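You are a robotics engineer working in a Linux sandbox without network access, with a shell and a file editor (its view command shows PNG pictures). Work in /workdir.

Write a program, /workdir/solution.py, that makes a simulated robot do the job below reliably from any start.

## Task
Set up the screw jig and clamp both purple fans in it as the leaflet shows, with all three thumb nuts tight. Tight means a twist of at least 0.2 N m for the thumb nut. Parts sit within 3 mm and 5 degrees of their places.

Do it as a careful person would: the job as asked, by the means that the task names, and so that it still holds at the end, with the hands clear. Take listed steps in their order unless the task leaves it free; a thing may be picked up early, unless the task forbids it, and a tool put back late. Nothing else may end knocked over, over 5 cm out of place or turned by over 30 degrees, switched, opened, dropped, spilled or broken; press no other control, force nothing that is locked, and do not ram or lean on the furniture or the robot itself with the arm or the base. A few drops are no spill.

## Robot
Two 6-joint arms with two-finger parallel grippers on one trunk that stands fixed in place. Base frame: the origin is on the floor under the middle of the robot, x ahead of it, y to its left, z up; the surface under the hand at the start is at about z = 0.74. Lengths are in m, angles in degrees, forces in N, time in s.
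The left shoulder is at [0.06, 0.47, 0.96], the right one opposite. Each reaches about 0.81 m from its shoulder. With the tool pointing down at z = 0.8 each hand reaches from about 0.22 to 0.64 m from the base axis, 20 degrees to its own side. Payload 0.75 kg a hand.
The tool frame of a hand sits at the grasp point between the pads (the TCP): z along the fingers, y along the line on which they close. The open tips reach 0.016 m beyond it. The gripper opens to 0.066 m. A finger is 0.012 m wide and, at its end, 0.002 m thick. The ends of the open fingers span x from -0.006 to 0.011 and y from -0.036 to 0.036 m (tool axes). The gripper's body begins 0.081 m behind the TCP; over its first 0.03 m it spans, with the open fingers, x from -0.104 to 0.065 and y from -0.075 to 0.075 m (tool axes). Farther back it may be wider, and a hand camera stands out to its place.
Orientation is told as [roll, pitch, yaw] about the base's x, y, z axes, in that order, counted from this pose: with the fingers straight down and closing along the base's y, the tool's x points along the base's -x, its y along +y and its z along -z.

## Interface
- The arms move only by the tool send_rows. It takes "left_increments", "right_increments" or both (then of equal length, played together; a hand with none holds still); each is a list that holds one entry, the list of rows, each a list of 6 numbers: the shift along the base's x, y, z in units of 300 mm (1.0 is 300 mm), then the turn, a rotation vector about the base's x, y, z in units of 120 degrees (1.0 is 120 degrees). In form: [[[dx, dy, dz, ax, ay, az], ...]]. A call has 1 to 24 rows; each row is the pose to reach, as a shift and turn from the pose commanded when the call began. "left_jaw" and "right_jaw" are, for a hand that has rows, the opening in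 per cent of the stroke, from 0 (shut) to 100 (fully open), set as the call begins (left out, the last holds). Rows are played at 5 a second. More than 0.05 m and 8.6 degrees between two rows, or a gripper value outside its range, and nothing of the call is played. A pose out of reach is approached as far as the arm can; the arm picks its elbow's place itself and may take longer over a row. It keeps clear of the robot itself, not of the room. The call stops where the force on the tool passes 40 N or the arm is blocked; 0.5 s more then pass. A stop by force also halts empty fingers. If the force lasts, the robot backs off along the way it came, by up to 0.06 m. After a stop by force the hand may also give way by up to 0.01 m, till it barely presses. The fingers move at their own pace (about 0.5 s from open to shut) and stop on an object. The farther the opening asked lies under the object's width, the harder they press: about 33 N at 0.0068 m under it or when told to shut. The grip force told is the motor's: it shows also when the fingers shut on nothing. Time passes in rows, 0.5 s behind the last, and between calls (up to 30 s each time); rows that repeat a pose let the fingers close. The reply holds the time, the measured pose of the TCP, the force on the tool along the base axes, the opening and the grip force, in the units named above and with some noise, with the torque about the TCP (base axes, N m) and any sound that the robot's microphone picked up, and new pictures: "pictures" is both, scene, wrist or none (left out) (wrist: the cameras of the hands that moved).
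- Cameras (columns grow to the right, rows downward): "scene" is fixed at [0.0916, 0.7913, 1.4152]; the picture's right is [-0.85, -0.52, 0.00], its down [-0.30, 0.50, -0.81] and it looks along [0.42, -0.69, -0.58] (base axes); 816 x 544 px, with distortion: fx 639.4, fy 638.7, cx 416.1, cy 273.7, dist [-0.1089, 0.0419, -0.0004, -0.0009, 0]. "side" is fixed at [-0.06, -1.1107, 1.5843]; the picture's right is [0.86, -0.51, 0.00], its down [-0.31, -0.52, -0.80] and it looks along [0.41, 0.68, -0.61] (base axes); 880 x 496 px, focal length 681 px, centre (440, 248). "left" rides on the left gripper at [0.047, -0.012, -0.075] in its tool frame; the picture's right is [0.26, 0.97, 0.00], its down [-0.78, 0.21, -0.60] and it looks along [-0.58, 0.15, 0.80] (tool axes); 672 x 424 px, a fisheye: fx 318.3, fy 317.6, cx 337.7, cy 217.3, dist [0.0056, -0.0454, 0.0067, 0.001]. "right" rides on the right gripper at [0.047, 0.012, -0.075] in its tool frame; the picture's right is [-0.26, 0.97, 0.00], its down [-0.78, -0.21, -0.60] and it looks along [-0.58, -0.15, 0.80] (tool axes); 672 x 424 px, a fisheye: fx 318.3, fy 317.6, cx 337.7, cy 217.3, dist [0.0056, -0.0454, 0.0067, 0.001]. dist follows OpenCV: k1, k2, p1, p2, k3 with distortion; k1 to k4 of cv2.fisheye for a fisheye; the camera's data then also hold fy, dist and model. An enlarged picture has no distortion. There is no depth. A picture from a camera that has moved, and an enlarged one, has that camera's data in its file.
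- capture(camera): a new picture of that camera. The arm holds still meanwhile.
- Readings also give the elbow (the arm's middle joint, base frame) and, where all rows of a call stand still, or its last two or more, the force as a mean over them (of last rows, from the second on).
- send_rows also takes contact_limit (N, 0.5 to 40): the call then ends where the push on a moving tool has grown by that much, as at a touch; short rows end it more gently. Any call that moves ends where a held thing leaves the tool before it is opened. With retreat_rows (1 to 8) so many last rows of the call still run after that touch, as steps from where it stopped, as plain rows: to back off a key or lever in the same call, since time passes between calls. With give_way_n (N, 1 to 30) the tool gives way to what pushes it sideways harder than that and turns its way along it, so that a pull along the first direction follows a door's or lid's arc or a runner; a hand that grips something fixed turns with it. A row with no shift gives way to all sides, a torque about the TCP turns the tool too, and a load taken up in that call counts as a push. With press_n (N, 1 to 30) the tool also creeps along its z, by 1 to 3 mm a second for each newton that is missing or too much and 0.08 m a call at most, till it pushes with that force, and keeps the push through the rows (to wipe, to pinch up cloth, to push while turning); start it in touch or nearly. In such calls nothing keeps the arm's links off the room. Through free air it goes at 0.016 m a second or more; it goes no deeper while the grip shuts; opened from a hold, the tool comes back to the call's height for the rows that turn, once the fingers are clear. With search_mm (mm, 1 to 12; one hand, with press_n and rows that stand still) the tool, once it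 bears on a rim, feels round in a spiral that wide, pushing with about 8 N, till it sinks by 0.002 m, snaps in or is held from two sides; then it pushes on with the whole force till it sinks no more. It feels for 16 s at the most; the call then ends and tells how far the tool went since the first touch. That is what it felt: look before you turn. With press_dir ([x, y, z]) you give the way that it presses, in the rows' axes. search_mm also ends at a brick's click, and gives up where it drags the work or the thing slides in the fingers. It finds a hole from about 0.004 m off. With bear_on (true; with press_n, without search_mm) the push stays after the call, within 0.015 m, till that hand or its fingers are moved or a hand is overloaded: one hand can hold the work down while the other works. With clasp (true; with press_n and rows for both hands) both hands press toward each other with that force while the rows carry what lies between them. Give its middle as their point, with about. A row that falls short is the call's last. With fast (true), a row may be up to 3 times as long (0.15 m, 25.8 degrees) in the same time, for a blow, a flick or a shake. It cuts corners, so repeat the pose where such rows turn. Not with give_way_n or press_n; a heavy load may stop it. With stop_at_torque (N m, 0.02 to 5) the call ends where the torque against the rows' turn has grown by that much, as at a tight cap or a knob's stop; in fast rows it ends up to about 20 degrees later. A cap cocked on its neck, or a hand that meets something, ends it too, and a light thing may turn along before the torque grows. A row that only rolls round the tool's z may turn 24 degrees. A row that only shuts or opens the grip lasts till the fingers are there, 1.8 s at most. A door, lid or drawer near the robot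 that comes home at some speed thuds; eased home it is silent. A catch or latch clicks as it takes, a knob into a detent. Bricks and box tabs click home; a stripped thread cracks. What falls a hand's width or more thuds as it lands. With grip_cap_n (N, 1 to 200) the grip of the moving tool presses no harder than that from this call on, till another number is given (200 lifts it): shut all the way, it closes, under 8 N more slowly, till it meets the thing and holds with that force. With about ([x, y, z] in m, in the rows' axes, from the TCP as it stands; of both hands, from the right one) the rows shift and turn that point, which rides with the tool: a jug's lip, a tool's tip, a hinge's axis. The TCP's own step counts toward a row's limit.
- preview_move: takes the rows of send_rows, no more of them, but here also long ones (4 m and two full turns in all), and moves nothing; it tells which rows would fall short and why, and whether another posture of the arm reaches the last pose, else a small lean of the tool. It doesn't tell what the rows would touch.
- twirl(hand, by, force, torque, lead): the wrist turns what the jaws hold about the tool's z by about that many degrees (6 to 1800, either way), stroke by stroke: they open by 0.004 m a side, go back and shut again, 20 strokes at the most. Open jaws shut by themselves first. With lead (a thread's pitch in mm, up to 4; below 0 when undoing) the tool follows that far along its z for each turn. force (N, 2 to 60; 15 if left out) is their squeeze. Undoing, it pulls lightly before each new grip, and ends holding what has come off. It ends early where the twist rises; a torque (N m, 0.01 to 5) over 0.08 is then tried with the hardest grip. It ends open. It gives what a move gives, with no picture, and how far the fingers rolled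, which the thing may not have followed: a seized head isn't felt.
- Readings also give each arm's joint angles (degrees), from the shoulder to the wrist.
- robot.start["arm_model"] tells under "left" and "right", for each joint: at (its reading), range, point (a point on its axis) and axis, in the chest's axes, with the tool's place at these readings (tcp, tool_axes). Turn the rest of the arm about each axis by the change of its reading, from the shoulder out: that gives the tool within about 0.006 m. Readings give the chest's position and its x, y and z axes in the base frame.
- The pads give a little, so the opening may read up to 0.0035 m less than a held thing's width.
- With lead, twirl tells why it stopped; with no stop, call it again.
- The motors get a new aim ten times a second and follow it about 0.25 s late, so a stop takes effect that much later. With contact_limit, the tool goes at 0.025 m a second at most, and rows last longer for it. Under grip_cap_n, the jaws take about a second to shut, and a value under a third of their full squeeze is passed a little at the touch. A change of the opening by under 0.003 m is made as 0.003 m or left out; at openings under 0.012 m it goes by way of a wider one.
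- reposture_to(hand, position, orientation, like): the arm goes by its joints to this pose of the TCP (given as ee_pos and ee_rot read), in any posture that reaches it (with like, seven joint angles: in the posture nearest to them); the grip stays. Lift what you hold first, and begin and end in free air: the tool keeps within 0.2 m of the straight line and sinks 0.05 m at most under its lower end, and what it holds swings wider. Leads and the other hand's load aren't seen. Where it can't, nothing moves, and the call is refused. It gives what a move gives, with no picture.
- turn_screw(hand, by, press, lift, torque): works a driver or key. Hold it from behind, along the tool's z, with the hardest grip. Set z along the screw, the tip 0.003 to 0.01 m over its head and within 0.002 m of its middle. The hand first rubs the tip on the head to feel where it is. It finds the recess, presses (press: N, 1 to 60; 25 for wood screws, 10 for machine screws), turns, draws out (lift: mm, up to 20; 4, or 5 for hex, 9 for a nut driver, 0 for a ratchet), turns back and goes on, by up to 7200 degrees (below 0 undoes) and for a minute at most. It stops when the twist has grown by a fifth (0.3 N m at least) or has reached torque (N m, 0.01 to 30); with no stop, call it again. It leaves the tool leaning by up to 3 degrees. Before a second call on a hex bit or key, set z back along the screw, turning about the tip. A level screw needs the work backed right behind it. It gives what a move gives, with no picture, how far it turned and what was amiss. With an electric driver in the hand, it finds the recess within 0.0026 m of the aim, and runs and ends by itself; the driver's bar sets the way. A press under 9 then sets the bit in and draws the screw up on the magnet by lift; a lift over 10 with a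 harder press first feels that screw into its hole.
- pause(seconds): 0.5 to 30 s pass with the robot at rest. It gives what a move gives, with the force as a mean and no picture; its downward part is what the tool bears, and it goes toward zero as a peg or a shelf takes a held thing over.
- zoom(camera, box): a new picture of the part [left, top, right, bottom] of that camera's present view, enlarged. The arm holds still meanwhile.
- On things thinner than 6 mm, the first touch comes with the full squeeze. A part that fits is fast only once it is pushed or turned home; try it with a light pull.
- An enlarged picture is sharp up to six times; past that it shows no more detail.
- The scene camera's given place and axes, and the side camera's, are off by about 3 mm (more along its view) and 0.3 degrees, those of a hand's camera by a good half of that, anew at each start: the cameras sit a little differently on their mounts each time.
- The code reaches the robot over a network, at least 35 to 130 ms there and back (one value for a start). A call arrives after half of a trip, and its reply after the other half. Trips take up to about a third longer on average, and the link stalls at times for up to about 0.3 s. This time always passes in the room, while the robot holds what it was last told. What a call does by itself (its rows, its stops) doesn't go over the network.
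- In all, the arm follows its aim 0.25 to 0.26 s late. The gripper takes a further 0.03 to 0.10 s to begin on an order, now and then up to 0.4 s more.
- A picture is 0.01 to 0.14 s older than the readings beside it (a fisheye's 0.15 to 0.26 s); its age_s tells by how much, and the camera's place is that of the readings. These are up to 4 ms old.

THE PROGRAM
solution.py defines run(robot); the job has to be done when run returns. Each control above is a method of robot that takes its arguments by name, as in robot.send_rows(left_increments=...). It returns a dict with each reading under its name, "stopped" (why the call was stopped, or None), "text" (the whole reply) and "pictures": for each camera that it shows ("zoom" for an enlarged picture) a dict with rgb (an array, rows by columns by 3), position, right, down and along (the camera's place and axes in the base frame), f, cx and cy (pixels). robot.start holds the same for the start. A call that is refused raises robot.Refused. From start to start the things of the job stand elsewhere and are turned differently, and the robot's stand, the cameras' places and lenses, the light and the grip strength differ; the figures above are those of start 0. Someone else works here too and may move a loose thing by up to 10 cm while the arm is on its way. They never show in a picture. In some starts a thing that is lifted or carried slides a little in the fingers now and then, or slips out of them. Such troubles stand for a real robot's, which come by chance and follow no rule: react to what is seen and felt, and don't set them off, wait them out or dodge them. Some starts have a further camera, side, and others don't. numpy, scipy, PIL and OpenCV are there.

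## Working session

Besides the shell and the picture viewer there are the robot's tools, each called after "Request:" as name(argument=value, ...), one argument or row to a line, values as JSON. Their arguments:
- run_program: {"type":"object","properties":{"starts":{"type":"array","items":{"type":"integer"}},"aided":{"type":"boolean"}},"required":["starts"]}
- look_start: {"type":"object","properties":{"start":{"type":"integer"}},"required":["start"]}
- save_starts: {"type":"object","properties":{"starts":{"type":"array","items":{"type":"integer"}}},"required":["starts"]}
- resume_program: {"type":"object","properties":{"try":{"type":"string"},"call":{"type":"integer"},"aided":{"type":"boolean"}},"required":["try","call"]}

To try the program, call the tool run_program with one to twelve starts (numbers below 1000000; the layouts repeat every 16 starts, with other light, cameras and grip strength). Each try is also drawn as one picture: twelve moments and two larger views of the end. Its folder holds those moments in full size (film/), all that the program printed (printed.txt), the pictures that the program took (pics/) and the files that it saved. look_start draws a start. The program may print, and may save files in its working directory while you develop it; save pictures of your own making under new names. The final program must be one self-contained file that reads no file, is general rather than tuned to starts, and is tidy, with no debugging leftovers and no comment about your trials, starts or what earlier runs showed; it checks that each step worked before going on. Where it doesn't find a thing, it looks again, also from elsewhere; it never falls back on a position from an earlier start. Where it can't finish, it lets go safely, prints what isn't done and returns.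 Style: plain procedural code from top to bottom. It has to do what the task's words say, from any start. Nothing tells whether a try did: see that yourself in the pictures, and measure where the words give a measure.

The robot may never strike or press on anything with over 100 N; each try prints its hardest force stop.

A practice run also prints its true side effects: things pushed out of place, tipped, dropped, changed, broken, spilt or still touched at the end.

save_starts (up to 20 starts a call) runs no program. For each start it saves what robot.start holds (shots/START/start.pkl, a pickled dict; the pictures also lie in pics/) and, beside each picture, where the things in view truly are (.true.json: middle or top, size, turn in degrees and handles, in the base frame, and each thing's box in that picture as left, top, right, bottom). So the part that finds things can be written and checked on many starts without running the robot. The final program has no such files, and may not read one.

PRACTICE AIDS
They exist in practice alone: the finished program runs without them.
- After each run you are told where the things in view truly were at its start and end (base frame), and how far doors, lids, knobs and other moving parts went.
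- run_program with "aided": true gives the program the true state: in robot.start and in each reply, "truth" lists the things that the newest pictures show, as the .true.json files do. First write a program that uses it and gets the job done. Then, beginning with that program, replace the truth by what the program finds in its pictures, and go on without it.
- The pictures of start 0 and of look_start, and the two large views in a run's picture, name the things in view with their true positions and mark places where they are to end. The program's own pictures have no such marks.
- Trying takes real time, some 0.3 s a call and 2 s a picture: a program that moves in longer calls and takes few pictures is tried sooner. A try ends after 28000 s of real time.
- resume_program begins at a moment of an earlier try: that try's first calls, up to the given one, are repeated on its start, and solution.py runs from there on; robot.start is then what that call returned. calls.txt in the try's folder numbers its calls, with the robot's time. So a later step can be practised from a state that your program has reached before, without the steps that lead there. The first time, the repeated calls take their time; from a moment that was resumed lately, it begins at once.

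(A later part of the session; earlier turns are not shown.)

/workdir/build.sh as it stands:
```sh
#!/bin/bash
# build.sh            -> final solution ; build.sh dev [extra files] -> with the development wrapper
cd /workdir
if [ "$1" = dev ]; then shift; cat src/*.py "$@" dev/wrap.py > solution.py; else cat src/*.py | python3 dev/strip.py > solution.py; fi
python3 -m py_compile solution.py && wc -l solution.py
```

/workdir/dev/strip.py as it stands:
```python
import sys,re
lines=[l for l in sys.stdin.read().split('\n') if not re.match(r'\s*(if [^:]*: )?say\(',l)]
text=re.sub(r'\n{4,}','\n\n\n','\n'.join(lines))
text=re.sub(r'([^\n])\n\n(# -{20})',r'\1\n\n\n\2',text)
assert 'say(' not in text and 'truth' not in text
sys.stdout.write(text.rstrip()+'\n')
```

```bash
cd /workdir && cat src/90_nuts.py src/95_run.py dev/wrap.py dev/sum.py
```

```text
# ---------------------------------------------------------------- tightening the nuts
# The hand turns a nut in strokes about the stud. Where the arm cannot reach it from straight
# above, the tool leans and swings round the stud.

THREAD, PITCH, NOTCH, TIGHT, NUT_GAP = 7.5, 1.25, 6, 0.32, 40


def longest_stroke(seat):
    """The hand and its grips, a notch apart, along the longest clockwise stroke round the nut at this place."""
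    best, best_score, others = None, -np.inf, all_but(seat)
    for hand, lean in itertools.product(HANDS, (0, 30, 35, 40, 45, 50, 55)):
        grips = [turn('z', -yaw) @ grip_at(0, 4.5, 0, lean) for yaw in range(0, 360, NOTCH)]
        costs = [strain(hand, seat @ grip) for grip in grips]
        good = [cost < 2.6 and room_for(hand, shift(0, 0, -THREAD) @ seat @ grip, NUT_GAP, others) > 3 for cost, grip in zip(costs, grips)]
        for first in np.flatnonzero(good):
            run = list(itertools.takewhile(good.__getitem__, np.arange(first, first + 41) % len(grips)))
            score = len(run) - lean / 8 - np.mean([costs[i] for i in run])
            if len(run) > 4 and score > best_score:
                best, best_score = (hand, [grips[i] for i in run]), score
    return best


def sight_nut(hand, nut):
    """Measures how far down its stud the nut has come. Returns its pose, or None if the picture does not show it."""
    view = look(hand)
    locked = lock_on_plate(view)
    part = moved([nut], WORLD['plate'])[0]
    result = best_fit(placed(view), [part], all_but(part['pose']), doubt_about(part, part['pose'], (0.8, 0.8, 1.5, 0.3, 0.3, 0)), 0.7)
    change = to_twist(result['motion'], middle(part))[:3]
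    say('  nut', result['share'], result['count'], change, nut['pose'][2, 3] + change[2], truth('nut'))
    if not locked or result['share'] < 0.5:
        return None
    nut['pose'] = shift(0, 0, change[2]) @ nut['pose']
    return shift(*change) @ part['pose']


def stroke_nut(hand, pose, grips, notches):
    """Grips the nut and turns it, so many notches at a time, till it resists. Returns the greatest twist felt, or None."""
    arm, twist, done = ARMS[hand], None, 0
    if not settle(hand, pose @ grips[0], 2, 8):
        return None
    set_gap(hand, 0)
    offset = invert(pose @ grips[0]) @ tool_of(hand)
    while done < len(grips) - 1 and (twist or 0) < TIGHT and abs(arm['gap'] - WIDTHS['nut']) < 3.5:
        path = [joints_for(hand, pose @ grip @ offset) for grip in grips[done + 1:done + 1 + notches]]
        done += len(path)
        free = follow(hand, path, learn=0, **({'stop_at_torque': TIGHT} if notches > 3 else {}))
        twist = max(twist or 0, arm['torque'][2]) if free else TIGHT
        say('  stroke', done, arm['gap'], arm['torque'] * 100, arm['force'], difference(pose @ grips[done] @ offset, tool_of(hand)))
    WORLD['drift'] += 0.4
    set_gap(hand, NUT_GAP)
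    done = np.argmin([norm(difference(pose @ grip, tool_of(hand))[3:]) for grip in grips])
    follow(hand, [joints_for(hand, pose @ grip) for grip in grips[done::-1]])
    return twist


def tighten(nut):
    """Runs a nut down its stud and turns it on till it has resisted in three strokes. Tells whether it did."""
    bottom, choice, firm = nut['pose'][2, 3] - THREAD, longest_stroke(WORLD['plate'] @ nut['pose']), 0
    for _ in range(6 if choice else 0):
        hand, grips = choice
        say('  arc', hand, len(grips), angle_between(grips[0][:3, 2], -UP))
        travel(hand, shift(0, 0, LET_GO) @ WORLD['plate'] @ nut['pose'] @ grips[0])
        set_gap(hand, NUT_GAP)
        for _ in range(10 + 400 // len(grips)):
            pose = sight_nut(hand, nut)
            left = nut['pose'][2, 3] - bottom
            if pose is None:
                break
            if firm:
                twist = stroke_nut(hand, pose, grips[max(len(grips) // 2 - 5, 0):][:10], 3)
            elif left < 1.2:
                twist = stroke_nut(hand, pose, grips, 3)
            else:
                twist = stroke_nut(hand, pose, grips[:int((left - 0.7) / PITCH * 360 / NOTCH)], len(grips))
            if twist is None:
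                break
            firm = firm + 1 if twist >= TIGHT and left < 2.5 else max(firm - 1, 0)
            if firm == 3:
                return rise(hand, LET_GO) or True
        rise(hand, LET_GO)
        WORLD['drift'] += 3
        say('NOTE nut again')
        look_at(WORLD['plate'][:3, 3])
    return False

# ---------------------------------------------------------------- the job

def carry_out(plan, kind_entry):
    """Makes one planned move and notes where the part then is."""
    thing, hand = plan['thing'], plan['grip']['hand']
    lift = 22 + kind_entry * (thing['height'] != TABLE)
    put = place(hand, plan['put'], plan['entry']) if pick(plan, lift) else None
    if put is None:
        recover(hand)
    elif not confirm(hand, thing['kind'], put):
        seek(thing['kind'], len(known(thing['kind'])) + 1, False)
    elif 'seat' in plan:
        WORLD['seated'].append(dict(thing_at(thing['kind'], plan['seat']), seat=plan['seat']))
    else:
        WORLD['loose'].append(dict(plan['spot'], moves=thing.get('moves', 0) + 1))


def fill_seats(kind, entry, seats):
    """One step of the leaflet. Tells whether all its parts are in place."""
    idle = 0
    for _ in range(5 * len(seats) + 10):
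        empty = [seat for seat in seats if not any((thing['seat'] == seat).all() for thing in WORLD['seated'] if thing['kind'] == kind)]
        if not empty:
            return True
        say('MARK', kind)
        if not seek(kind, len(seats) - len(empty) + 1) or idle > 2:
            break
        plan = plan_move(kind, entry, empty)
        if plan:
            say('  plan', plan['grip']['hand'], plan['cost'], 'seat' in plan, to_twist(plan['grip']['pose'] @ DOWN), plan['take']['pose'][:3, 3], plan['put'][:3, 3], plan['take']['askew'])
            carry_out(plan, entry)
        else:
            say('NOTE no plan')
            look_again(kind, idle)
            idle += 1
    return False


def look_again(kind, side):
    """When no move is found, the parts of a kind are looked for anew."""
    for thing in [thing for thing in WORLD['loose'] if thing['kind'] == kind and 'entry' not in thing]:
        view = look_at(middle(thing), side)
        if view:
            forget(thing)
            lose(kind, middle(thing))
            refresh(view)


def do_job():
    """Returns what is not done, or None."""
    if not survey():
        return 'the jig plate was not found, so nothing was set up'
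    for number, (kind, entry, seats) in enumerate(STEPS):
        if not fill_seats(kind, entry, seats):
            return 'not all in place: ' + ', '.join(step[0] for step in STEPS[number:]) + '; no nut is tight'
    slack = 0
    for nut in known('nut'):
        say('MARK', 'tighten')
        slack += not tighten(nut)
    return f'{slack} of the thumb nuts could not be tightened' if slack else None


def run(robot):
    wake_up(robot)
    try:
        undone = do_job()
    except robot.Refused as refusal:
        undone = f'the job stopped at a refused call ({refusal})'
    for hand in HANDS:
        recover(hand)
        park(hand)
    print('Not done: ' + undone if undone else 'Done: both fans are clamped in the jig and all three thumb nuts are tight.')

# ======== development wrapper
import pickle as _pk, time as _tm, os as _os, traceback as _tb, glob as _gl
class _Rec:
    def __init__(s,robot): s.r=robot; s.start=robot.start; s.Refused=robot.Refused; s.n=0; s.f=open('rec.pkl','wb'); s.dump('start',{},robot.start); s.clock=robot.start.get('clock',0)
    def dump(s,name,kw,reply):
        d={k:v for k,v in reply.items() if k!='pictures'}
        d['pictures']={c:dict(p,rgb=cv2.imencode('.png',p['rgb'],[cv2.IMWRITE_PNG_COMPRESSION,1])[1]) for c,p in reply.get('pictures',{}).items()}
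        if d['pictures'] and 'plate' in WORLD and 'seated' in WORLD: d['n']=s.n; d['state']=({k:v for k,v in WORLD.items() if k not in('robot','table')},ARMS)
        _pk.dump((name,kw,d),s.f); s.f.flush()
    def __getattr__(s,name):
        def call(**kw):
            reply=getattr(s.r,name)(**kw); s.n+=1; s.dump(name,kw,reply); s.last=reply; s.clock=reply.get('clock',s.clock)
            if reply.get('stopped'): say('STOPPED',name,reply['stopped'])
            return reply
        return call
_LOG=open('log.txt','w')
np.set_printoptions(precision=1,suppress=True,linewidth=200)
def say(*a):
    r=WORLD.get('robot'); print('[%d %.0f]'%(r.n,r.clock) if r else '',*[round(float(x),2) if isinstance(x,(float,np.floating)) else x for x in a],file=_LOG,flush=True)
    if a[0]=='MARK':
        _pk.dump(({k:v for k,v in WORLD.items() if k not in('robot','bare')},ARMS,r.n,r.clock),open('snap_%04d.pkl'%r.n,'wb'))
        if globals().get('STOP_AT')==a[1]: raise SystemError('dev stop')
_run=run
def run(robot):
    global wake_up,survey
    t=_tm.time(); c=_tm.process_time(); rec=_Rec(robot)
    if rec.clock>1:
        k=_os.getcwd().split('start')[-1].split('_')[0]; table=None
        for f in sorted(_gl.glob('/workdir/runs/*_start%s/snap_*.pkl'%k),reverse=True):
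            W,A,n,clock=_pk.load(open(f,'rb')); table=W['table'] if table is None else table
            if abs(clock-rec.clock)<0.6 and f.split('/')[-2]!=_os.getcwd().split('/')[-1]: break
        else:
            W=None
            for f in sorted(_gl.glob('/workdir/runs/*_start%s/rec.pkl'%k),reverse=True)[1:]:
                fh=open(f,'rb')
                try:
                    while W is None:
                        d=_pk.load(fh)[2]; clock=d.get('clock',clock)
                        if 'state' in d and abs(clock-rec.clock)<0.45: (W,A),n=d['state'],d.get('n',0); W['table']=table
                except Exception: pass
                if W: break
        WORLD.update(W,robot=rec); [ARMS[h].update(A[h]) for h in HANDS]; rec.n=n; say('RESUMED',f); [WORLD.setdefault('drift',0),WORLD.update(lost=WORLD.get('lost') if isinstance(WORLD.get('lost'),list) else [])]; [t.setdefault('seat',t['pose']) for t in WORLD['seated']]; [a.setdefault('held',None) for a in ARMS.values()]
        wake_up=lambda r:None; survey=lambda:True
    try: _run(rec)
    except Exception as e:
        say('Error',_tb.format_exc()[-900:] if 'dev stop' not in str(e) else 'dev stop'); print(repr(e))
    say('real',_tm.time()-t,'cpu',_tm.process_time()-c,'MB',__import__('resource').getrusage(0).ru_maxrss//1024)
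def txt(r): return ' | '.join(l for l in r['text'].split('\n') if not l.startswith(('left','right','chest','clock')))[:330]
def truth(name): return [(t['centre'],t['yaw'],t['tilt']) for t in WORLD['robot'].last.get('truth',[]) if name in t['name']]
import sys,re,glob
# one token per move: kind hand lean w<wiggles> t<attempts> and oddities
for d in sorted(glob.glob('/workdir/runs/%s*'%sys.argv[1])):
    L=open(d+'/log.txt').read().split('\n'); out=[]; cur=None
    num=lambda l:[float(x) for x in re.findall(r'-?\d+\.?\d*',l[l.index(']')+1:])]
    for l in L:
        if 'MARK' in l: cur=[l.split()[0][1:]+':'+l.split('MARK ')[1][:4],0,[]]; out.append(cur)
        if cur is None: continue
        if ' plan ' in l and '[' in l: v=num(l); cur[0]+=('L' if 'left' in l else 'R')+'%d'%abs(v[5])+('' if 'True' in l else '>')
        elif ' slide ' in l: cur[1]+=num(l)[0]>0
        elif '   held ' in l:
            v=num(l)
            if v[0]<.7 or max(map(abs,v[2:5]))>4 or max(map(abs,v[5:8]))>4: cur[2].append('held%.2f/%.0fmm/%.0fd'%(v[0],max(map(abs,v[2:5])),max(map(abs,v[5:8]))))
        elif ' check ' in l:
            v=num(l)
            if v[0]<.65 or v[2]>2: cur[2].append('check%.2f/%.1f'%(v[0],v[2]))
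        elif ' locate ' in l and (num(l)[0]<.7): cur[2].append('loc%.2f'%num(l)[0])
        elif 'home False' in l: cur[2].append('nothome')
        elif 'STOPPED' in l: cur[2].append('STOP('+l.split('): ')[-1][:28]+')')
        elif 'seeking' in l: cur[2].append('seek')
        elif '  way' in l and max(num(l))<-3: cur[2].append('way%.0f'%max(num(l)))
        elif 'FAILED' in l or 'Error' in l or 'NOTE' in l: cur[2].append(l[l.find(']')+1:].strip()[:50])
    brief=len(sys.argv)>2
    print(d.split('/')[-1],L[-2][:70],'|',' '.join(c[0]+('w%d'%c[1] if c[1] else '')+(str(c[2]).replace("'","") if c[2] else '') for c in out if not brief or c[2] or c[1]>3))
```

```bash
cd /workdir && ./build.sh dev && python3 dev/lint.py; du -sh runs; df -h /workdir | tail -1
```

```text
2040 solution.py
unused ['dump', '__init__', 'txt', '__getattr__']
1.1G	runs
/dev/vda        252G  2.7G   79G   4% /
```

Request:
run_program(
  starts=[0,3,4,8],
)

```text
start 0: the program ran to its end; ended at 1945 s after 1096 calls; force stops 0; side effects: none; picture: runs/022_start0/film.png
truly, at the start (base frame, m): jig plate middle [0.495, 0.0, 0.781], turned -90.0 degrees; locating pin middle [0.548, 0.468, 0.76], turned 149.0 degrees; guide bush middle [0.34, 0.17, 0.75], turned 151.0 degrees; locating pin middle [0.314, 0.029, 0.76], turned -155.0 degrees; guide bush middle [0.425, 0.279, 0.75], turned 39.0 degrees; locating pin middle [0.593, 0.438, 0.76], turned 56.0 degrees; guide bush middle [0.302, 0.292, 0.75], turned 91.0 degrees; locating pin middle [0.342, 0.08, 0.76], turned -16.0 degrees; guide bush middle [0.422, 0.181, 0.75], turned -6.0 degrees; handle saddle middle [0.311, -0.113, 0.749], turned 21.0 degrees; purple hand fan middle [0.56, 0.241, 0.761], turned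 -91.0 degrees; spacer sleeve middle [0.39, -0.437, 0.756], turned -13.0 degrees; handle saddle middle [0.347, -0.495, 0.749], turned 120.0 degrees; purple hand fan middle [0.55, 0.36, 0.761], turned -90.0 degrees; spacer sleeve middle [0.546, -0.443, 0.756], turned 153.0 degrees; tail stop middle [0.449, -0.306, 0.75], turned -5.0 degrees
truly, at the end (base frame, m): jig plate middle [0.488, -0.002, 0.781], turned -90.0 degrees; locating pin middle [0.58, 0.098, 0.766], turned 87.0 degrees; guide bush middle [0.426, 0.049, 0.801], turned 152.0 degrees; locating pin middle [0.581, -0.026, 0.766], turned -101.0 degrees; guide bush middle [0.427, -0.054, 0.801], turned -75.0 degrees; locating pin middle [0.58, 0.023, 0.766], turned -75.0 degrees; guide bush middle [0.426, 0.07, 0.801], turned 45.0 degrees; locating pin middle [0.581, -0.101, 0.766], turned -51.0 degrees; guide bush middle [0.427, -0.075, 0.801], turned -75.0 degrees; handle saddle middle [0.427, -0.065, 0.767], turned 90.0 degrees; purple hand fan middle [0.497, -0.065, 0.779], turned -90.0 degrees; spacer sleeve middle [0.427, -0.121, 0.774], turned 35.0 degrees; handle saddle middle [0.426, 0.059, 0.767], turned 90.0 degrees; purple hand fan middle [0.496, 0.059, 0.779], turned -90.0 degrees; spacer sleeve middle [0.426, 0.115, 0.774], turned -15.0 degrees; tail stop middle [0.392, -0.002, 0.768], turned 90.0 degrees
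Done: both fans are clamped in the jig and all three thumb nuts are tight.

start 3: the program ran to its end; ended at 1995 s after 1143 calls; force stops 0; side effects: none; picture: runs/022_start3/film.png
truly, at the start (base frame, m): jig plate middle [0.56, -0.054, 0.781], turned -90.0 degrees; locating pin middle [0.411, 0.399, 0.76], turned 179.0 degrees; guide bush middle [0.477, 0.34, 0.75], turned -114.0 degrees; locating pin middle [0.479, 0.117, 0.76], turned -95.0 degrees; guide bush middle [0.393, 0.129, 0.75], turned 4.0 degrees; locating pin middle [0.355, 0.167, 0.76], turned 65.0 degrees; guide bush middle [0.471, 0.151, 0.75], turned 34.0 degrees; locating pin middle [0.391, 0.081, 0.76], turned -166.0 degrees; guide bush middle [0.476, 0.236, 0.75], turned -119.0 degrees; handle saddle middle [0.543, -0.3, 0.749], turned 171.0 degrees; purple hand fan middle [0.6, 0.185, 0.761], turned -90.0 degrees; spacer sleeve middle [0.392, -0.402, 0.756], turned -46.0 degrees; handle saddle middle [0.435, -0.312, 0.749], turned 24.0 degrees; purple hand fan middle [0.616, 0.353, 0.761], turned -62.0 degrees; spacer sleeve middle [0.544, -0.511, 0.756], turned -63.0 degrees; tail stop middle [0.615, -0.378, 0.75], turned -175.0 degrees
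truly, at the end (base frame, m): jig plate middle [0.56, -0.055, 0.781], turned -90.0 degrees; locating pin middle [0.652, 0.044, 0.766], turned -101.0 degrees; guide bush middle [0.498, 0.017, 0.801], turned -58.0 degrees; locating pin middle [0.652, -0.031, 0.766], turned -102.0 degrees; guide bush middle [0.498, -0.128, 0.801], turned 58.0 degrees; locating pin middle [0.652, -0.08, 0.766], turned 34.0 degrees; guide bush middle [0.498, -0.004, 0.801], turned 52.0 degrees; locating pin middle [0.652, -0.154, 0.766], turned 146.0 degrees; guide bush middle [0.498, -0.107, 0.801], turned -62.0 degrees; handle saddle middle [0.498, 0.007, 0.767], turned -90.0 degrees; purple hand fan middle [0.566, -0.116, 0.779], turned -89.0 degrees; spacer sleeve middle [0.498, -0.173, 0.774], turned -9.0 degrees; handle saddle middle [0.498, -0.117, 0.767], turned 91.0 degrees; purple hand fan middle [0.568, 0.006, 0.779], turned -90.0 degrees; spacer sleeve middle [0.498, 0.063, 0.774], turned -106.0 degrees; tail stop middle [0.463, -0.055, 0.768], turned -90.0 degrees
Done: both fans are clamped in the jig and all three thumb nuts are tight.

start 4: the program ran to its end; ended at 2094 s after 1209 calls; force stops 0; side effects: none; picture: runs/022_start4/film.png
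truly, at the start (base frame, m): jig plate middle [0.528, 0.007, 0.781], turned -5.0 degrees; locating pin middle [0.312, 0.442, 0.76], turned -170.0 degrees; guide bush middle [0.511, 0.44, 0.75], turned -151.0 degrees; locating pin middle [0.452, 0.34, 0.76], turned -75.0 degrees; guide bush middle [0.438, 0.434, 0.75], turned -167.0 degrees; locating pin middle [0.402, 0.173, 0.76], turned 78.0 degrees; guide bush middle [0.551, 0.464, 0.75], turned 43.0 degrees; locating pin middle [0.331, 0.073, 0.76], turned 49.0 degrees; guide bush middle [0.306, 0.287, 0.75], turned 27.0 degrees; handle saddle middle [0.313, -0.092, 0.749], turned -129.0 degrees; purple hand fan middle [0.546, 0.212, 0.761], turned -90.0 degrees; spacer sleeve middle [0.297, -0.192, 0.756], turned 19.0 degrees; handle saddle middle [0.585, -0.453, 0.749], turned 116.0 degrees; purple hand fan middle [0.619, 0.348, 0.761], turned -88.0 degrees; spacer sleeve middle [0.631, -0.16, 0.756], turned -147.0 degrees; tail stop middle [0.392, -0.319, 0.75], turned -1.0 degrees
truly, at the end (base frame, m): jig plate middle [0.523, 0.004, 0.781], turned -6.0 degrees; locating pin middle [0.435, 0.106, 0.766], turned 149.0 degrees; guide bush middle [0.589, -0.066, 0.801], turned -161.0 degrees; locating pin middle [0.509, 0.098, 0.766], turned -95.0 degrees; guide bush middle [0.568, -0.064, 0.801], turned 111.0 degrees; locating pin middle [0.559, 0.092, 0.766], turned -32.0 degrees; guide bush middle [0.466, -0.051, 0.801], turned -84.0 degrees; locating pin middle [0.633, 0.084, 0.766], turned -43.0 degrees; guide bush middle [0.445, -0.049, 0.801], turned -74.0 degrees; handle saddle middle [0.455, -0.05, 0.767], turned 173.0 degrees; purple hand fan middle [0.586, 0.003, 0.779], turned -6.0 degrees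; spacer sleeve middle [0.4, -0.044, 0.774], turned -10.0 degrees; handle saddle middle [0.578, -0.064, 0.767], turned 174.0 degrees; purple hand fan middle [0.464, 0.016, 0.779], turned -7.0 degrees; spacer sleeve middle [0.634, -0.071, 0.774], turned -179.0 degrees; tail stop middle [0.512, -0.092, 0.768], turned 174.0 degrees
Done: both fans are clamped in the jig and all three thumb nuts are tight.

start 8: the program ran to its end; ended at 2108 s after 1160 calls; force stops 0; side effects: none; picture: runs/022_start8/film.png
truly, at the start (base frame, m): jig plate middle [0.482, -0.092, 0.781], turned 14.0 degrees; locating pin middle [0.446, 0.298, 0.76], turned 86.0 degrees; guide bush middle [0.426, 0.126, 0.75], turned 73.0 degrees; locating pin middle [0.3, 0.122, 0.76], turned 176.0 degrees; guide bush middle [0.328, 0.334, 0.75], turned 139.0 degrees; locating pin middle [0.718, 0.14, 0.76], turned 148.0 degrees; guide bush middle [0.456, 0.266, 0.75], turned -177.0 degrees; locating pin middle [0.432, 0.089, 0.76], turned 155.0 degrees; guide bush middle [0.529, 0.391, 0.75], turned -78.0 degrees; handle saddle middle [0.373, -0.346, 0.749], turned 90.0 degrees; purple hand fan middle [0.55, 0.135, 0.761], turned -90.0 degrees; spacer sleeve middle [0.641, -0.389, 0.756], turned -109.0 degrees; handle saddle middle [0.44, -0.477, 0.749], turned -19.0 degrees; purple hand fan middle [0.635, 0.283, 0.761], turned -105.0 degrees; spacer sleeve middle [0.384, -0.525, 0.756], turned 44.0 degrees; tail stop middle [0.724, -0.563, 0.75], turned 93.0 degrees
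truly, at the end (base frame, m): jig plate middle [0.477, -0.101, 0.781], turned 11.0 degrees; locating pin middle [0.436, -0.015, 0.766], turned 89.0 degrees; guide bush middle [0.539, -0.152, 0.801], turned 26.0 degrees; locating pin middle [0.484, -0.006, 0.766], turned 157.0 degrees; guide bush middle [0.438, -0.171, 0.801], turned 55.0 degrees; locating pin middle [0.362, -0.029, 0.766], turned 43.0 degrees; guide bush middle [0.559, -0.148, 0.801], turned 116.0 degrees; locating pin middle [0.558, 0.008, 0.766], turned -120.0 degrees; guide bush middle [0.417, -0.174, 0.801], turned 176.0 degrees; handle saddle middle [0.427, -0.173, 0.767], turned 10.0 degrees; purple hand fan middle [0.535, -0.084, 0.779], turned 11.0 degrees; spacer sleeve middle [0.604, -0.14, 0.774], turned -81.0 degrees; handle saddle middle [0.549, -0.15, 0.767], turned 11.0 degrees; purple hand fan middle [0.414, -0.107, 0.779], turned 11.0 degrees; spacer sleeve middle [0.372, -0.183, 0.774], turned 92.0 degrees; tail stop middle [0.495, -0.196, 0.768], turned -169.0 degrees
Done: both fans are clamped in the jig and all three thumb nuts are tight.
```

```bash
cd /workdir && cp -r src bak/src_ctx6 && python3 dev/sum.py 022 brief; grep -h -A400 "MARK tighten" runs/022_start4/log.txt | grep -E "arc|nut|stroke|NOTE|STOP" | tail -60 | cut -c1-170
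```

```text
022_start0 [1096 1945] real 3570.98 cpu 149.93 MB 171 | 136:saddR30w5[held0.98/2mm/4d, nothome] 191:tailR10w4 313:bridR20w7[nothome] 438:clamR20>[STOP(the held thing left the tool), FAILED while holding 0.0, seek] 454:clamR20>[nothome, check1.00/8.4, check0.97/8.7, check1.00/8.8, seek]
022_start3 [1143 1995] real 3732.88 cpu 179.0 MB 172 | 85:pinR50w7[nothome] 215:fanL45>w4[held0.51/2mm/0d, held0.56/2mm/0d, held0.48/10mm/6d, nothome, held0.44/3mm/1d, FAILED while holding 35.3, held0.52/0mm/0d, held0.49/0mm/0d, held0.51/0mm/0d, check0.67/3.3, check0.80/3.1, check0.80/4.6, seek] 267:fanL40>w2[held0.61/1mm/0d, held0.60/0mm/0d, held0.66/1mm/1d] 290:fanR45w1[loc0.65, held0.49/2mm/0d, held0.55/4mm/0d, held0.57/4mm/1d, nothome, held0.58/1mm/0d, held0.58/3mm/1d, check0.75/2.8] 326:fanL45w4[held0.58/3mm/0d, held0.58/1mm/0d, held0.46/10mm/6d, nothome, held0.48/0mm/0d, held0.60/0mm/0d] 412:bridR20w12[nothome, nothome] 553:clamR55[way-43, held0.82/9mm/12d]
022_start4 [1209 2094] real 3796.31 cpu 201.74 MB 173 | 175:tailR20w4 202:fanL0>[loc0.66, held0.60/2mm/2d, held0.65/0mm/0d, held0.62/0mm/0d, nothome, check0.63/6.9, check0.78/7.1, check0.82/7.3, seek] 236:fanR0>[check0.77/4.6, check0.78/6.6, check0.78/7.0, seek] 269:fanR29w1[held0.68/0mm/0d, held0.67/1mm/1d, check0.76/2.5] 293:fanL0[loc0.68, held0.68/1mm/0d, held0.64/0mm/0d, check0.76/2.9] 545:clamL30w4 619:nutR10[held0.69/0mm/1d, held0.67/0mm/0d]
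022_start8 [1160 2108] real 3909.53 cpu 197.66 MB 171 | 151:saddR0[STOP(the held thing left the tool), FAILED while holding 0.0, seek] 188:tailR50w4 216:fanL10>[check0.76/2.8] 238:fanR30w5[held0.68/0mm/0d, held0.69/2mm/2d, check0.74/2.0] 270:fanL10>[seek] 295:fanL0[loc0.65, held0.43/3mm/1d, FAILED while holding 35.2, held0.46/3mm/1d, held0.39/1mm/0d, held0.46/2mm/1d, nothome, check0.70/3.5, check0.83/3.1, check0.86/3.8, seek] 331:fanL0w8[loc0.67, held0.47/2mm/1d, held0.47/1mm/0d, held0.52/5mm/3d, nothome, held0.56/2mm/1d, held0.49/3mm/1d, check0.60/4.0, check0.90/2.5] 424:bridR10w12[nothome, nothome] 625:clamR20w6[nothome] 705:nutR0w3[held0.68/1mm/1d]
[1035 1766]   stroke 6 26.3 [18.  9.  5.] [  8.6   6.5 -11.9] [-0.3  0.4 -0.4 -0.2 -0.   0.1]
[1036 1768]   stroke 9 26.3 [18. 18. 10.] [-5.8 -6.6  1.7] [ 0.5  0.9  0.3 -0.4  0.6  0. ]
[1037 1769]   stroke 11 26.3 [11. 13.  9.] [-10.1 -10.8   4.5] [ 0.2  1.4  0.5 -0.3  0.6  0.1]
[1040 1773]   nut 0.8 144 [-0.1 -0.7 -0.2] 43.17 []
[1043 1777]   stroke 3 26.4 [-1. 19. 12.] [ 3.8  0.7 -2.6] [-0.6  0.1  0.2 -0.1 -0.  -0.3]
[1044 1779]   stroke 6 26.3 [23.  1.  0.] [  7.4   4.1 -13. ] [-0.4  0.4 -0.3 -0.2  0.3  0.4]
[1045 1780]   stroke 9 26.3 [27. -3. 10.] [-7.2 -9.1  2.2] [-0.5  1.2  0.3 -0.3  0.3  0.5]
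[1046 1781]   stroke 11 26.3 [17. 12. 12.] [-13.1 -12.5   4.4] [-0.1  1.6  0.2 -0.2  0.5  0.4]
[1049 1785]   nut 0.73 135 [-0.  -0.9 -0.8] 42.41 []
[1052 1789]   stroke 3 26.6 [-9. 23. 11.] [ 6.4  1.5 -4.1] [-0.6 -0.  -0.   0.1 -0.  -0.3]
[1053 1790]   stroke 6 26.5 [8. 0. 1.] [  5.4   2.4 -11.9] [-0.7  0.3 -0.7  0.1  0.1  0.5]
[1054 1792]   stroke 9 26.5 [13.  2. 16.] [-6.2 -6.9  1.3] [-0.2  1.  -0.4  0.   0.4 -0.1]
[1055 1793]   stroke 11 26.2 [15. -2. 31.] [ -9.2 -10.4   2.1] [-1.1  2.   0.1  0.4  0.5  0.3]
[1058 1797]   nut 0.8 149 [-0.8 -0.8 -0.1] 42.34 []
[1061 1801]   stroke 3 26.2 [-2. 21. 33.] [ 9.7  3.7 -5.1] [-0.8 -0.8  0.1  0.3  0.2 -0.5]
[1064 1804]   nut 0.77 142 [-0.2 -0.9 -0.1] 42.25 []
[1069 1810]   stroke 3 26.3 [19. 17. 39.] [11.1  5.7  0.6] [ 0.1  0.7  0.1  0.3  0.3 -0.1]
[1072 1812]   nut 0.79 143 [ 0.3 -0.8  0.4] 42.61 []
[1075 1816]   stroke 3 26.2 [14. 23. 32.] [ 9.3  3.4 -4.2] [-0.2 -0.2 -0.1  0.2  0.4 -0.1]
[1078 1821]   arc right 41 0.0
[1082 1829]   nut 0.87 123 [-0.3 -0.  -0.5] 49.46 []
[1090 1846]   stroke 40 26.4 [-11.  10.   3.] [4.5 5.9 0.6] [0.  0.6 0.9 0.3 1.3 0.2]
[1095 1857]   nut 0.65 119 [-0.1 -0.3 -0.2] 49.29 []
[1100 1870]   stroke 40 26.4 [-22.  24.   0.] [ 4.9  5.3 -1.1] [0.7 0.2 0.9 0.3 1.4 0.1]
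[1105 1881]   nut 0.71 128 [ 0.  -0.3 -0.6] 48.67 []
[1110 1894]   stroke 40 26.4 [6. 0. 3.] [ 1.2  0.9 -3.1] [0.6 0.2 1.1 0.2 1.1 0. ]
[1115 1905]   nut 0.72 134 [-0.  -0.3 -1. ] 47.67 []
[1120 1918]   stroke 40 26.4 [-6. 10.  2.] [ 4.   4.3 -1.6] [ 0.4 -0.   0.9  0.2  1.4 -0.3]
[1125 1929]   nut 0.71 128 [-0.1 -0.2 -0.6] 47.02 []
[1130 1942]   stroke 40 26.4 [-1. -1.  2.] [ 1.7  1.5 -3.5] [0.4 0.4 0.8 0.2 1.3 0.1]
[1135 1953]   nut 0.69 127 [-0.1 -0.3 -1. ] 46.04 []
[1140 1966]   stroke 40 26.4 [-4.  0.  3.] [ 2.2  2.8 -3.3] [ 0.4 -0.4  0.8  0.2  1.3 -0.2]
[1145 1977]   nut 0.73 131 [ 0.  -0.3 -0.7] 45.39 []
[1150 1990]   stroke 40 26.4 [-21.  12.   4.] [6.6 8.5 0.1] [ 0.7 -0.3  0.9  0.   1.5 -0.2]
[1155 2001]   nut 0.72 130 [ 0.1 -0.1 -1. ] 44.41 []
[1160 2014]   stroke 40 26.4 [ 9. 20.  1.] [ 2.6  2.4 -3.1] [ 0.7 -0.2  0.9 -0.1  1.4  0.3]
[1165 2025]   nut 0.68 121 [-0.  -0.3 -0.8] 43.64 []
[1168 2029]   stroke 3 26.3 [ 23. -14.   9.] [ -2.3  -4.7 -10.1] [ 0.2  0.2 -0.3  0.  -0.1 -0.5]
[1169 2030]   stroke 6 26.3 [ 16. -17.   9.] [ -2.2  -4.2 -13.7] [ 0.1  0.2 -0.  -0.3 -0.2 -0.3]
[1170 2032]   stroke 9 26.3 [ -2. -16.   7.] [ -2.7  -3.4 -12.9] [ 0.5  0.2  0.  -0.5 -0.3 -0.5]
[1171 2033]   stroke 12 26.3 [  9. -20.   8.] [ -8.5 -10.5   2.2] [ 0.2  0.2  0.1 -0.5 -0.3 -0.3]
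[1172 2035]   stroke 15 26.3 [3. 2. 8.] [-4.3 -6.   6.4] [ 0.4 -0.   0.2 -0.5 -0.2 -0.3]
[1173 2036]   stroke 18 26.3 [-31.  14.   6.] [ 1.1  1.4 10.8] [ 0.4  0.2  0.5 -0.7  0.  -0.5]
[1174 2038]   stroke 21 26.3 [-3. 13.  6.] [-3.9 -4.   9.4] [ 0.4 -0.   0.4 -0.7  0.2  0.1]
[1175 2039]   stroke 24 26.3 [-10.  26.   2.] [ 1.4  0.9 13.4] [ 0.3 -0.1  0.6 -0.8  0.5  0.1]
[1176 2040]   stroke 27 26.4 [-42.  23.   1.] [ 3.   2.9 12.4] [ 0.4 -0.   0.7 -1.   0.9 -0.5]
[1177 2042]   stroke 30 26.4 [-16.  33.   4.] [-0.1  2.1 11.4] [ 0.3  0.   0.8 -0.7  0.9  0.3]
[1178 2043]   stroke 33 26.4 [-28.  38.   1.] [ 3.3  5.  10.5] [ 0.4 -0.2  0.8 -0.5  1.1  0.4]
[1179 2045]   stroke 36 26.4 [-19.  40.  -1.] [3.4 5.6 9.6] [ 0.3 -0.3  1.  -0.4  1.4  0.2]
[1180 2046]   stroke 39 26.4 [19. 24.  3.] [-1.6 -0.8  5.5] [ 0.5 -0.2  1.  -0.2  1.2  0.5]
[1181 2047]   stroke 40 26.4 [ 13. -26.   9.] [-6.5 -6.4  0. ] [ 0.4 -0.2  1.1  0.   1.1 -0.1]
[1186 2058]   nut 0.64 117 [-0.1 -0.3 -0.7] 42.92 []
[1189 2062]   stroke 3 26.3 [-4. -5. 29.] [ -1.   -4.7 -12.1] [ 0.4  0.3 -0.3  0.1 -0.2 -1. ]
[1190 2064]   stroke 6 26.6 [-5.  0. 37.] [ 1.1  0.1 -7.9] [ 0.8 -0.1 -0.6 -0.3 -0.3 -1.7]
[1193 2067]   nut 0.68 124 [ 0.1 -0.2 -0.1] 42.79 []
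[1197 2075]   stroke 3 26.9 [-13.  12.  25.] [3.5 5.2 7.6] [-0.6 -1.3  0.6 -0.3  0.4 -0.9]
[1198 2076]   stroke 6 26.5 [12. -3. 35.] [0.9 1.  3. ] [-1.2 -0.8  1.4 -0.5  0.4 -1.4]
[1201 2079]   nut 0.73 128 [-0.2 -0.3  0. ] 42.81 []
[1204 2083]   stroke 3 27.0 [-14.  10.  25.] [1.8 2.2 5.1] [-0.5 -1.5  0.1 -0.3  0.4 -1.3]
[1205 2085]   stroke 6 26.4 [-13.  -6.  43.] [-2.2 -4.1  0.2] [-0.7 -1.  -0.1 -0.2  0.4 -1.8]
```

View /workdir/runs/022_start4/film.png

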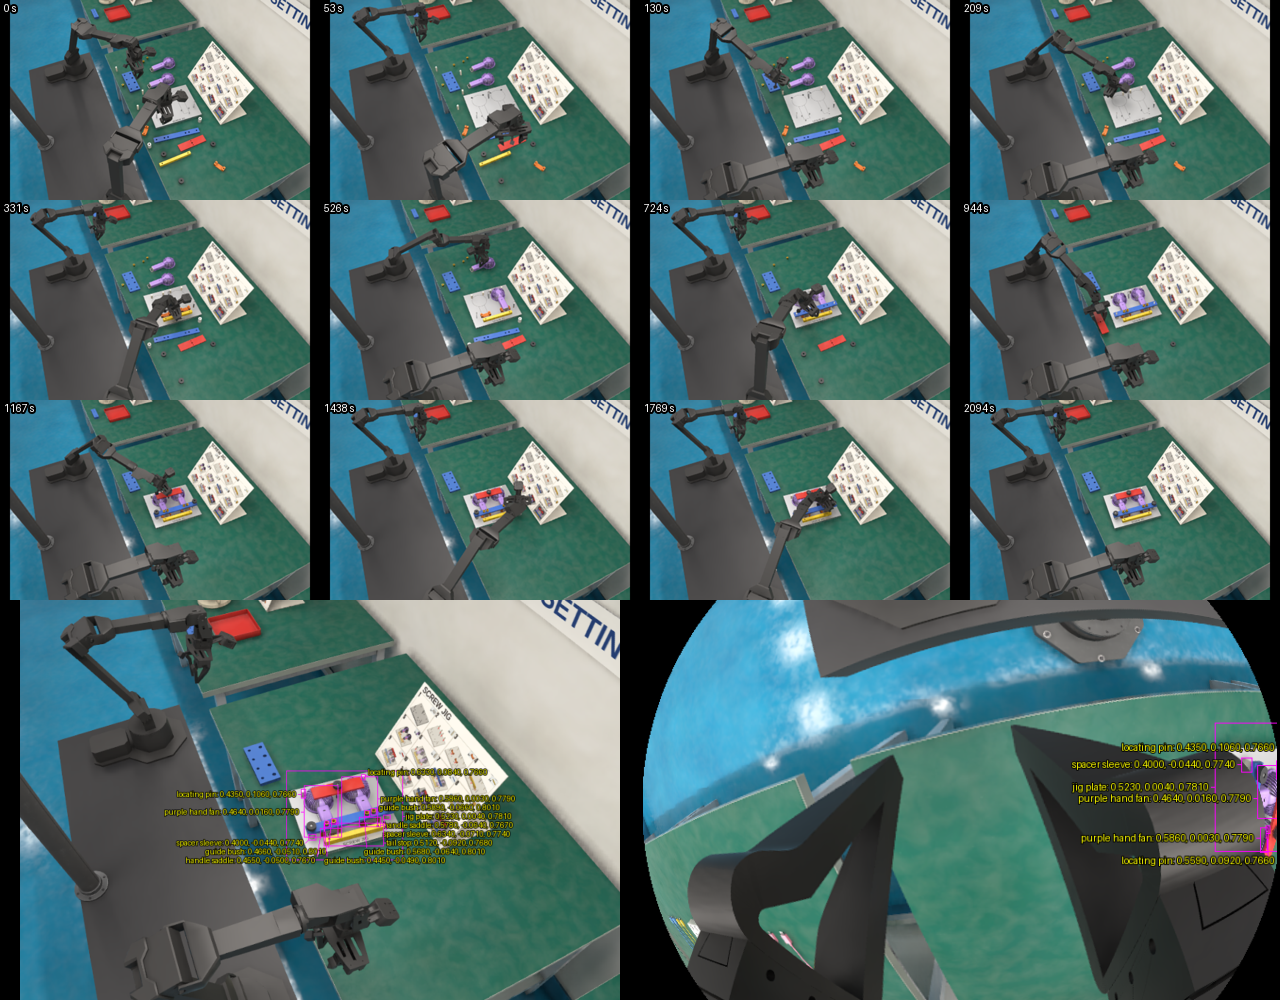

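```bash
cd /workdir && ls runs/022_start3 | grep -v snap; cat dev/pics.py; sed -n '/^\[553 .*MARK/,/MARK nut/p' runs/022_start3/log.txt | cut -c1-150 | head -40; echo; sed -n '/^\[438 .*MARK/,/^\[5[0-9][0-9] .*MARK/p' runs/022_start0/log.txt | grep -v "near\|way" | cut -c1-150 | head -40
```

```text
calls.txt
film
film.png
log.txt
pics
printed.txt
rec.pkl
solution.py
exec(open('/workdir/dev/lib.py').read())
# pics.py run:call ... -> v/a.png (nearest picture at or before the call, with the believed things drawn)
ims=[]; cache={}
for a in sys.argv[1:]:
    run,n=a.split(':'); run=glob.glob('/workdir/runs/'+run.replace('_','_start'))[0].split('/')[-1]
    if run not in cache: cache={run:records(run,False)}
    R=cache[run]; first=int(open(f'/workdir/runs/{run}/log.txt').read()[1:12].split()[0]) if 'RESUMED' in open(f'/workdir/runs/{run}/log.txt').readline() else 0
    i=min(int(n)-first,len(R)-1)
    while not R[i][2]['pictures']: i-=1
    h=R[i][1]['camera']; p=dict(R[i][2]['pictures'][h]); p['rgb']=cv2.imdecode(p['rgb'],1)
    W,A=R[i][2]['state']; WORLD.update(W); [ARMS[k].update(A[k]) for k in HANDS]; take_readings(R[i][2]); v=view_of(h,p)
    im=overlay(v,everything()+held_things(h,v['tool']),spacing=7)[:,50:-50].copy(); cv2.putText(im,'%s %d'%(run,i+first),(5,15),0,.5,(255,255,0)); ims.append(im)
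if len(ims)%2 and len(ims)>1: ims.append(ims[0]*0)
cv2.imwrite('/workdir/v/a.png',(np.vstack([np.hstack(ims[i:i+2]) for i in range(0,len(ims),2)]) if len(ims)>1 else ims[0])[:,:,::-1])
[553 938] MARK clamp bar
[553 938]   plan right 21.24 True [-60.6   0.   16.7   0.  -55.    0. ] [ 725.2 -314.6  740. ] [620.6 -58.1 800.2] False
[553 938]   way left [0.0]
[554 943]   way right [0.0]
[558 952]   locate 0.79 176 1.52 1.0 [ 1.7  0.5  0.5 -0.  -0.3 -0.1]
[560 955]   settle [ 0.3 -0.3  0.8 -0.1  0.5 -0.2]
[561 957]   settle [-0.5 -0.3 -0.2  0.2  0.  -0.3]
[562 958]   gripped 41.4 [-0.7 -0.3 -0.3  0.2 -0.  -0.1]
[564 959]   held 0.85 201 [ 0.1 -0.8  0.3  0.4  0.   0.4]
[564 959]   way right [-97.4, -87.7, -52.0, -72.1, -43.4]
[568 974]   lock right 0.54 108 1.05 0.1 [-0.6 -1.  -0.9 -0.1 -0.   0.1]
[568 974]   lock right 0.7 625 0.57 10.1 [-0.8 -0.2 -0.7 -0.  -0.1  0. ]
[568 974]   held 0.82 221 [ -8.6  -0.1  -6.4  -0.2 -11.5   0.5]
[570 976]   lock right 0.72 103 1.06 0.03 [ 0.5  0.4 -0.4 -0.   0.1 -0. ]
[570 976]   held 0.76 200 [ 0.1  0.  -0.1  0.2 -0.  -0.2]
[571 979]   near [ -0.4  -0.5 -27.6  -0.   -0.   -0.1]
[572 980]   slide 0 [  0.5  -0.1 -16.4   0.1  -0.2  -0. ] [3.1 0.4 0.4]
[573 982]   slide 0 [-0.  -0.8  0.1 -0.2  0.1 -0. ] [-8.5 -5.5  5. ]
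[575 983]   held 0.79 200 [ 0.4 -0.1  0.1 -0.   0.4  0.1]
[575 983]   home True [-0.2 -0.5 -0.2 -0.2 -0.2  0.1] 0.59
[579 988]   lock right 0.55 152 1.24 0.31 [ 0.3  0.7  0.8  0.1 -0.1  0. ]
[579 988]   lock right 0.55 560 1.19 10.31 [ 0.2  0.   1.1  0.1 -0.   0. ]
[579 988]   check clamp bar 0.94 282 1.34 0.95
[579 988] MARK nut

[438 750] MARK clamp bar
[438 750]   plan right 10.06 False [  0.5   0.   18.4   0.  -20.    0. ] [ 648.4 -276.2  740. ] [300.  40. 740.] False
[442 761]   locate 1.0 231 1.69 0.63 [-0.4  0.1 -0.2  0.  -0.   0.1]
[444 764]   settle [-3.8  0.2 -0.7 -0.3  0.6  0.1]
[445 766]   settle [ 1.   0.2  4.   0.  -0.2  0.1]
[446 767]   settle [ 1.4  0.4  2.9  0.2 -0.5  0. ]
[447 768]   settle [ 0.2 -0.1  2.3  0.1 -0.2  0. ]
[448 769]   settle [ 1.   0.3  0.1 -0.1  0.1  0.1]
[449 771]   gripped 41.8 [-0.6 -0.1 -0.3 -0.1  0.1 -0. ]
[450 773] STOPPED send_rows stopped in row 5 (right hand): the held thing left the tool; the commanded pose is now the measured one
[451 774] FAILED while holding 0.0
[451 774]   seeking clamp bar [ 649.2 -274.9  740. ] 0
[454 778]   identify clamp bar 1.6 [ 647.3 -276.4  744. ] [0. 0. 1.] None
[454 778]   noticed clamp bar [ 647.3 -276.4  744. ] [0. 0. 1.]
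[454 778] MARK clamp bar
[454 778]   plan right 10.05 False [  0.5   0.   18.4   0.  -20.    0. ] [ 647.3 -276.4  740. ] [300.  40. 740.] False
[457 782]   locate 1.0 213 1.68 0.62 [ 0.3 -0.   0.   0.  -0.  -0. ]
[459 786]   settle [-1.2 -1.3 -6.2 -0.2  0.9  0. ]
[460 787]   settle [-0.8 -0.3 -2.2 -0.2  0.4  0.1]
[461 788]   settle [-0.   0.5 -0.8  0.1 -0.2  0. ]
[462 789]   gripped 41.8 [-0.4  0.4 -0.9  0.1 -0.1  0. ]
[464 791]   held 1.0 286 [ 0.3 -0.1  1.2  0.  -0.1 -0.1]
[467 799]   lock right 1.0 141 1.33 1.1 [ 0.4  0.  -1.3  0.  -0.1  0. ]
[467 799]   held 1.0 288 [ 0.  -0.   0.1  0.1 -0.  -0. ]
[469 802]   slide 0 [-3.3 -3.5  0.2 -0.7 -0.3 -0. ] [-4.5 -7.1  4.3]
[471 803]   held 1.0 282 [ 0.1  0.  -0.1 -0.1  0.9  0. ]
[471 803]   home False [-4.  -6.1  0.1 -0.  -0.3 -0.2] 6.22
[475 807]   lock right 0.9 129 0.79 0.33 [ 0.1  0.6 -0.2 -0.  -0.1  0. ]
[475 807]   check clamp bar 1.0 267 8.42 0.72
[480 819]   lock left 0.83 334 0.84 0.1 [-0.4 -0.   0.5  0.1 -0.1 -0.1]
[480 819]   check clamp bar 0.97 259 8.71 0.66
[483 823]   lock left 0.69 303 2.34 0.03 [ 2.5  0.2  0.2  0.4 -0.1 -0. ]
[483 823]   check clamp bar 1.0 238 8.77 0.73
[483 823]   seeking clamp bar [300.  40. 740.] 0
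[486 828]   lock left 0.81 335 0.85 0.01 [-0.7  0.2 -0.2  0.2  0.  -0. ]
[486 828]   identify clamp bar 1.51 [305.   48.8 744. ] [0. 0. 1.] None
[486 828]   noticed clamp bar [305.   48.8 744. ] [0. 0. 1.]
[486 828] MARK clamp bar
[486 828]   plan left 6.49 True [-22.5   0.   18.2   0.  -40.    0. ] [305.   48.8 740. ] [530.8  13.8 800.2] False
[490 837]   locate 1.0 209 1.69 0.72 [-0.2  1.5 -1.   0.1  0.1 -0. ]
```

```bash
cd /workdir && python3 dev/pics.py 022_3:558 022_3:564 022_3:568 022_3:579 && sed -n '/^\[215 .*MARK/,/^\[267 .*MARK/p' runs/022_start3/log.txt | grep -v "near\|way\|settle" | cut -c1-130 | head -34
```

```text
[215 363] MARK fan
[215 363]   plan left 16.54 False [-83.3   0.   27.9   0.  -45.    0. ] [667.8 371.9 742.7] [620.3   3.6 758. ] False
[220 377]   locate 0.71 262 1.3 0.78 [-1.6 -1.1  1.   0.  -0.3  0.3]
[220 377]   identify fan 1.31 [622.3 347.8 760.7] [0.1 0.  1. ] None
[224 383]   gripped 35.3 [ 0.1 -0.2  0.8  0.2  0.  -0.1]
[226 385]   held 0.51 176 [-1.5  0.2  1.5 -0.2  0.2  0.3]
[228 390]   lock left 0.93 439 0.99 0.1 [-1.6 -0.  -0.2  0.1  0.1  0.1]
[228 390]   held 0.56 195 [-1.1  0.6  1.6 -0.3  0.1 -0. ]
[232 396]   slide 0 [  1.1  -1.5 -17.4  -0.3  -0.5  -0.1] [-1.7  2.4  0.7]
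[233 398]   slide 0 [-2.7  2.9 -9.1  0.1  0.6  0.3] [-5.6  7.1  9.3]
[234 399]   slide 0 [-3.3  3.4 -9.6  0.1  1.1  0.5] [-2.8  1.8 11.8]
[235 403]   slide 1 [ -3.1   3.8 -10.1   0.4   1.5   0.7] [ 1.6 -1.2 10.2]
[236 407]   slide 2 [ -1.2   3.7 -10.6   0.3   2.    0.3] [ 3.9 -6.6 12. ]
[237 411]   slide 3 [  0.3   2.9 -10.2   0.9   1.8  -0. ] [ 3.8 -8.2 11.8]
[238 415]   slide 4 [  0.1   1.9 -10.3   1.    1.9   0.1] [ 5.6 -9.4 11.8]
[240 416]   held 0.48 159 [ 9.7  0.2  0.8 -0.3  6.   0.4]
[240 416]   home False [ 5.5  2.9 -3.3  0.4 -3.9  0.7] 13.34
[243 420]   lock left 0.88 425 0.48 1.08 [ 0.1 -0.4 -0.   0.1 -0.   0.2]
[243 420]   held 0.44 153 [ 2.9 -0.5 -3.1  0.6  0.3 -0.2]
[244 422] FAILED while holding 35.3
[245 422]   held 0.52 172 [ 0.4 -0.2 -0.1  0.1  0.2  0.1]
[248 430]   held 0.49 163 [ 0.   0.1 -0.  -0.2  0.1  0.2]
[251 435]   slide 0 [-2.3  0.2 -2.4 -0.   0.8 -0.1] [-4.7  2.3  8.2]
[253 436]   held 0.51 162 [ 0.3 -0.4 -0.1  0.2  0.2 -0. ]
[253 436]   home True [-2.5  0.5 -2.4 -0.   0.6  0. ] 2.92
[257 441]   check fan 0.67 239 3.33 0.61
[261 450]   check fan 0.8 276 3.12 0.85
[264 454]   check fan 0.8 267 4.57 0.77
[264 454]   seeking fan [649.1 340.  740. ] 0
[267 457]   identify fan 1.43 [602.4 338.1 760.7] [0.1 0.  1. ] None
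[267 457]   noticed fan [602.4 338.1 760.7] [0.1 0.  1. ]
[267 457] MARK fan
```

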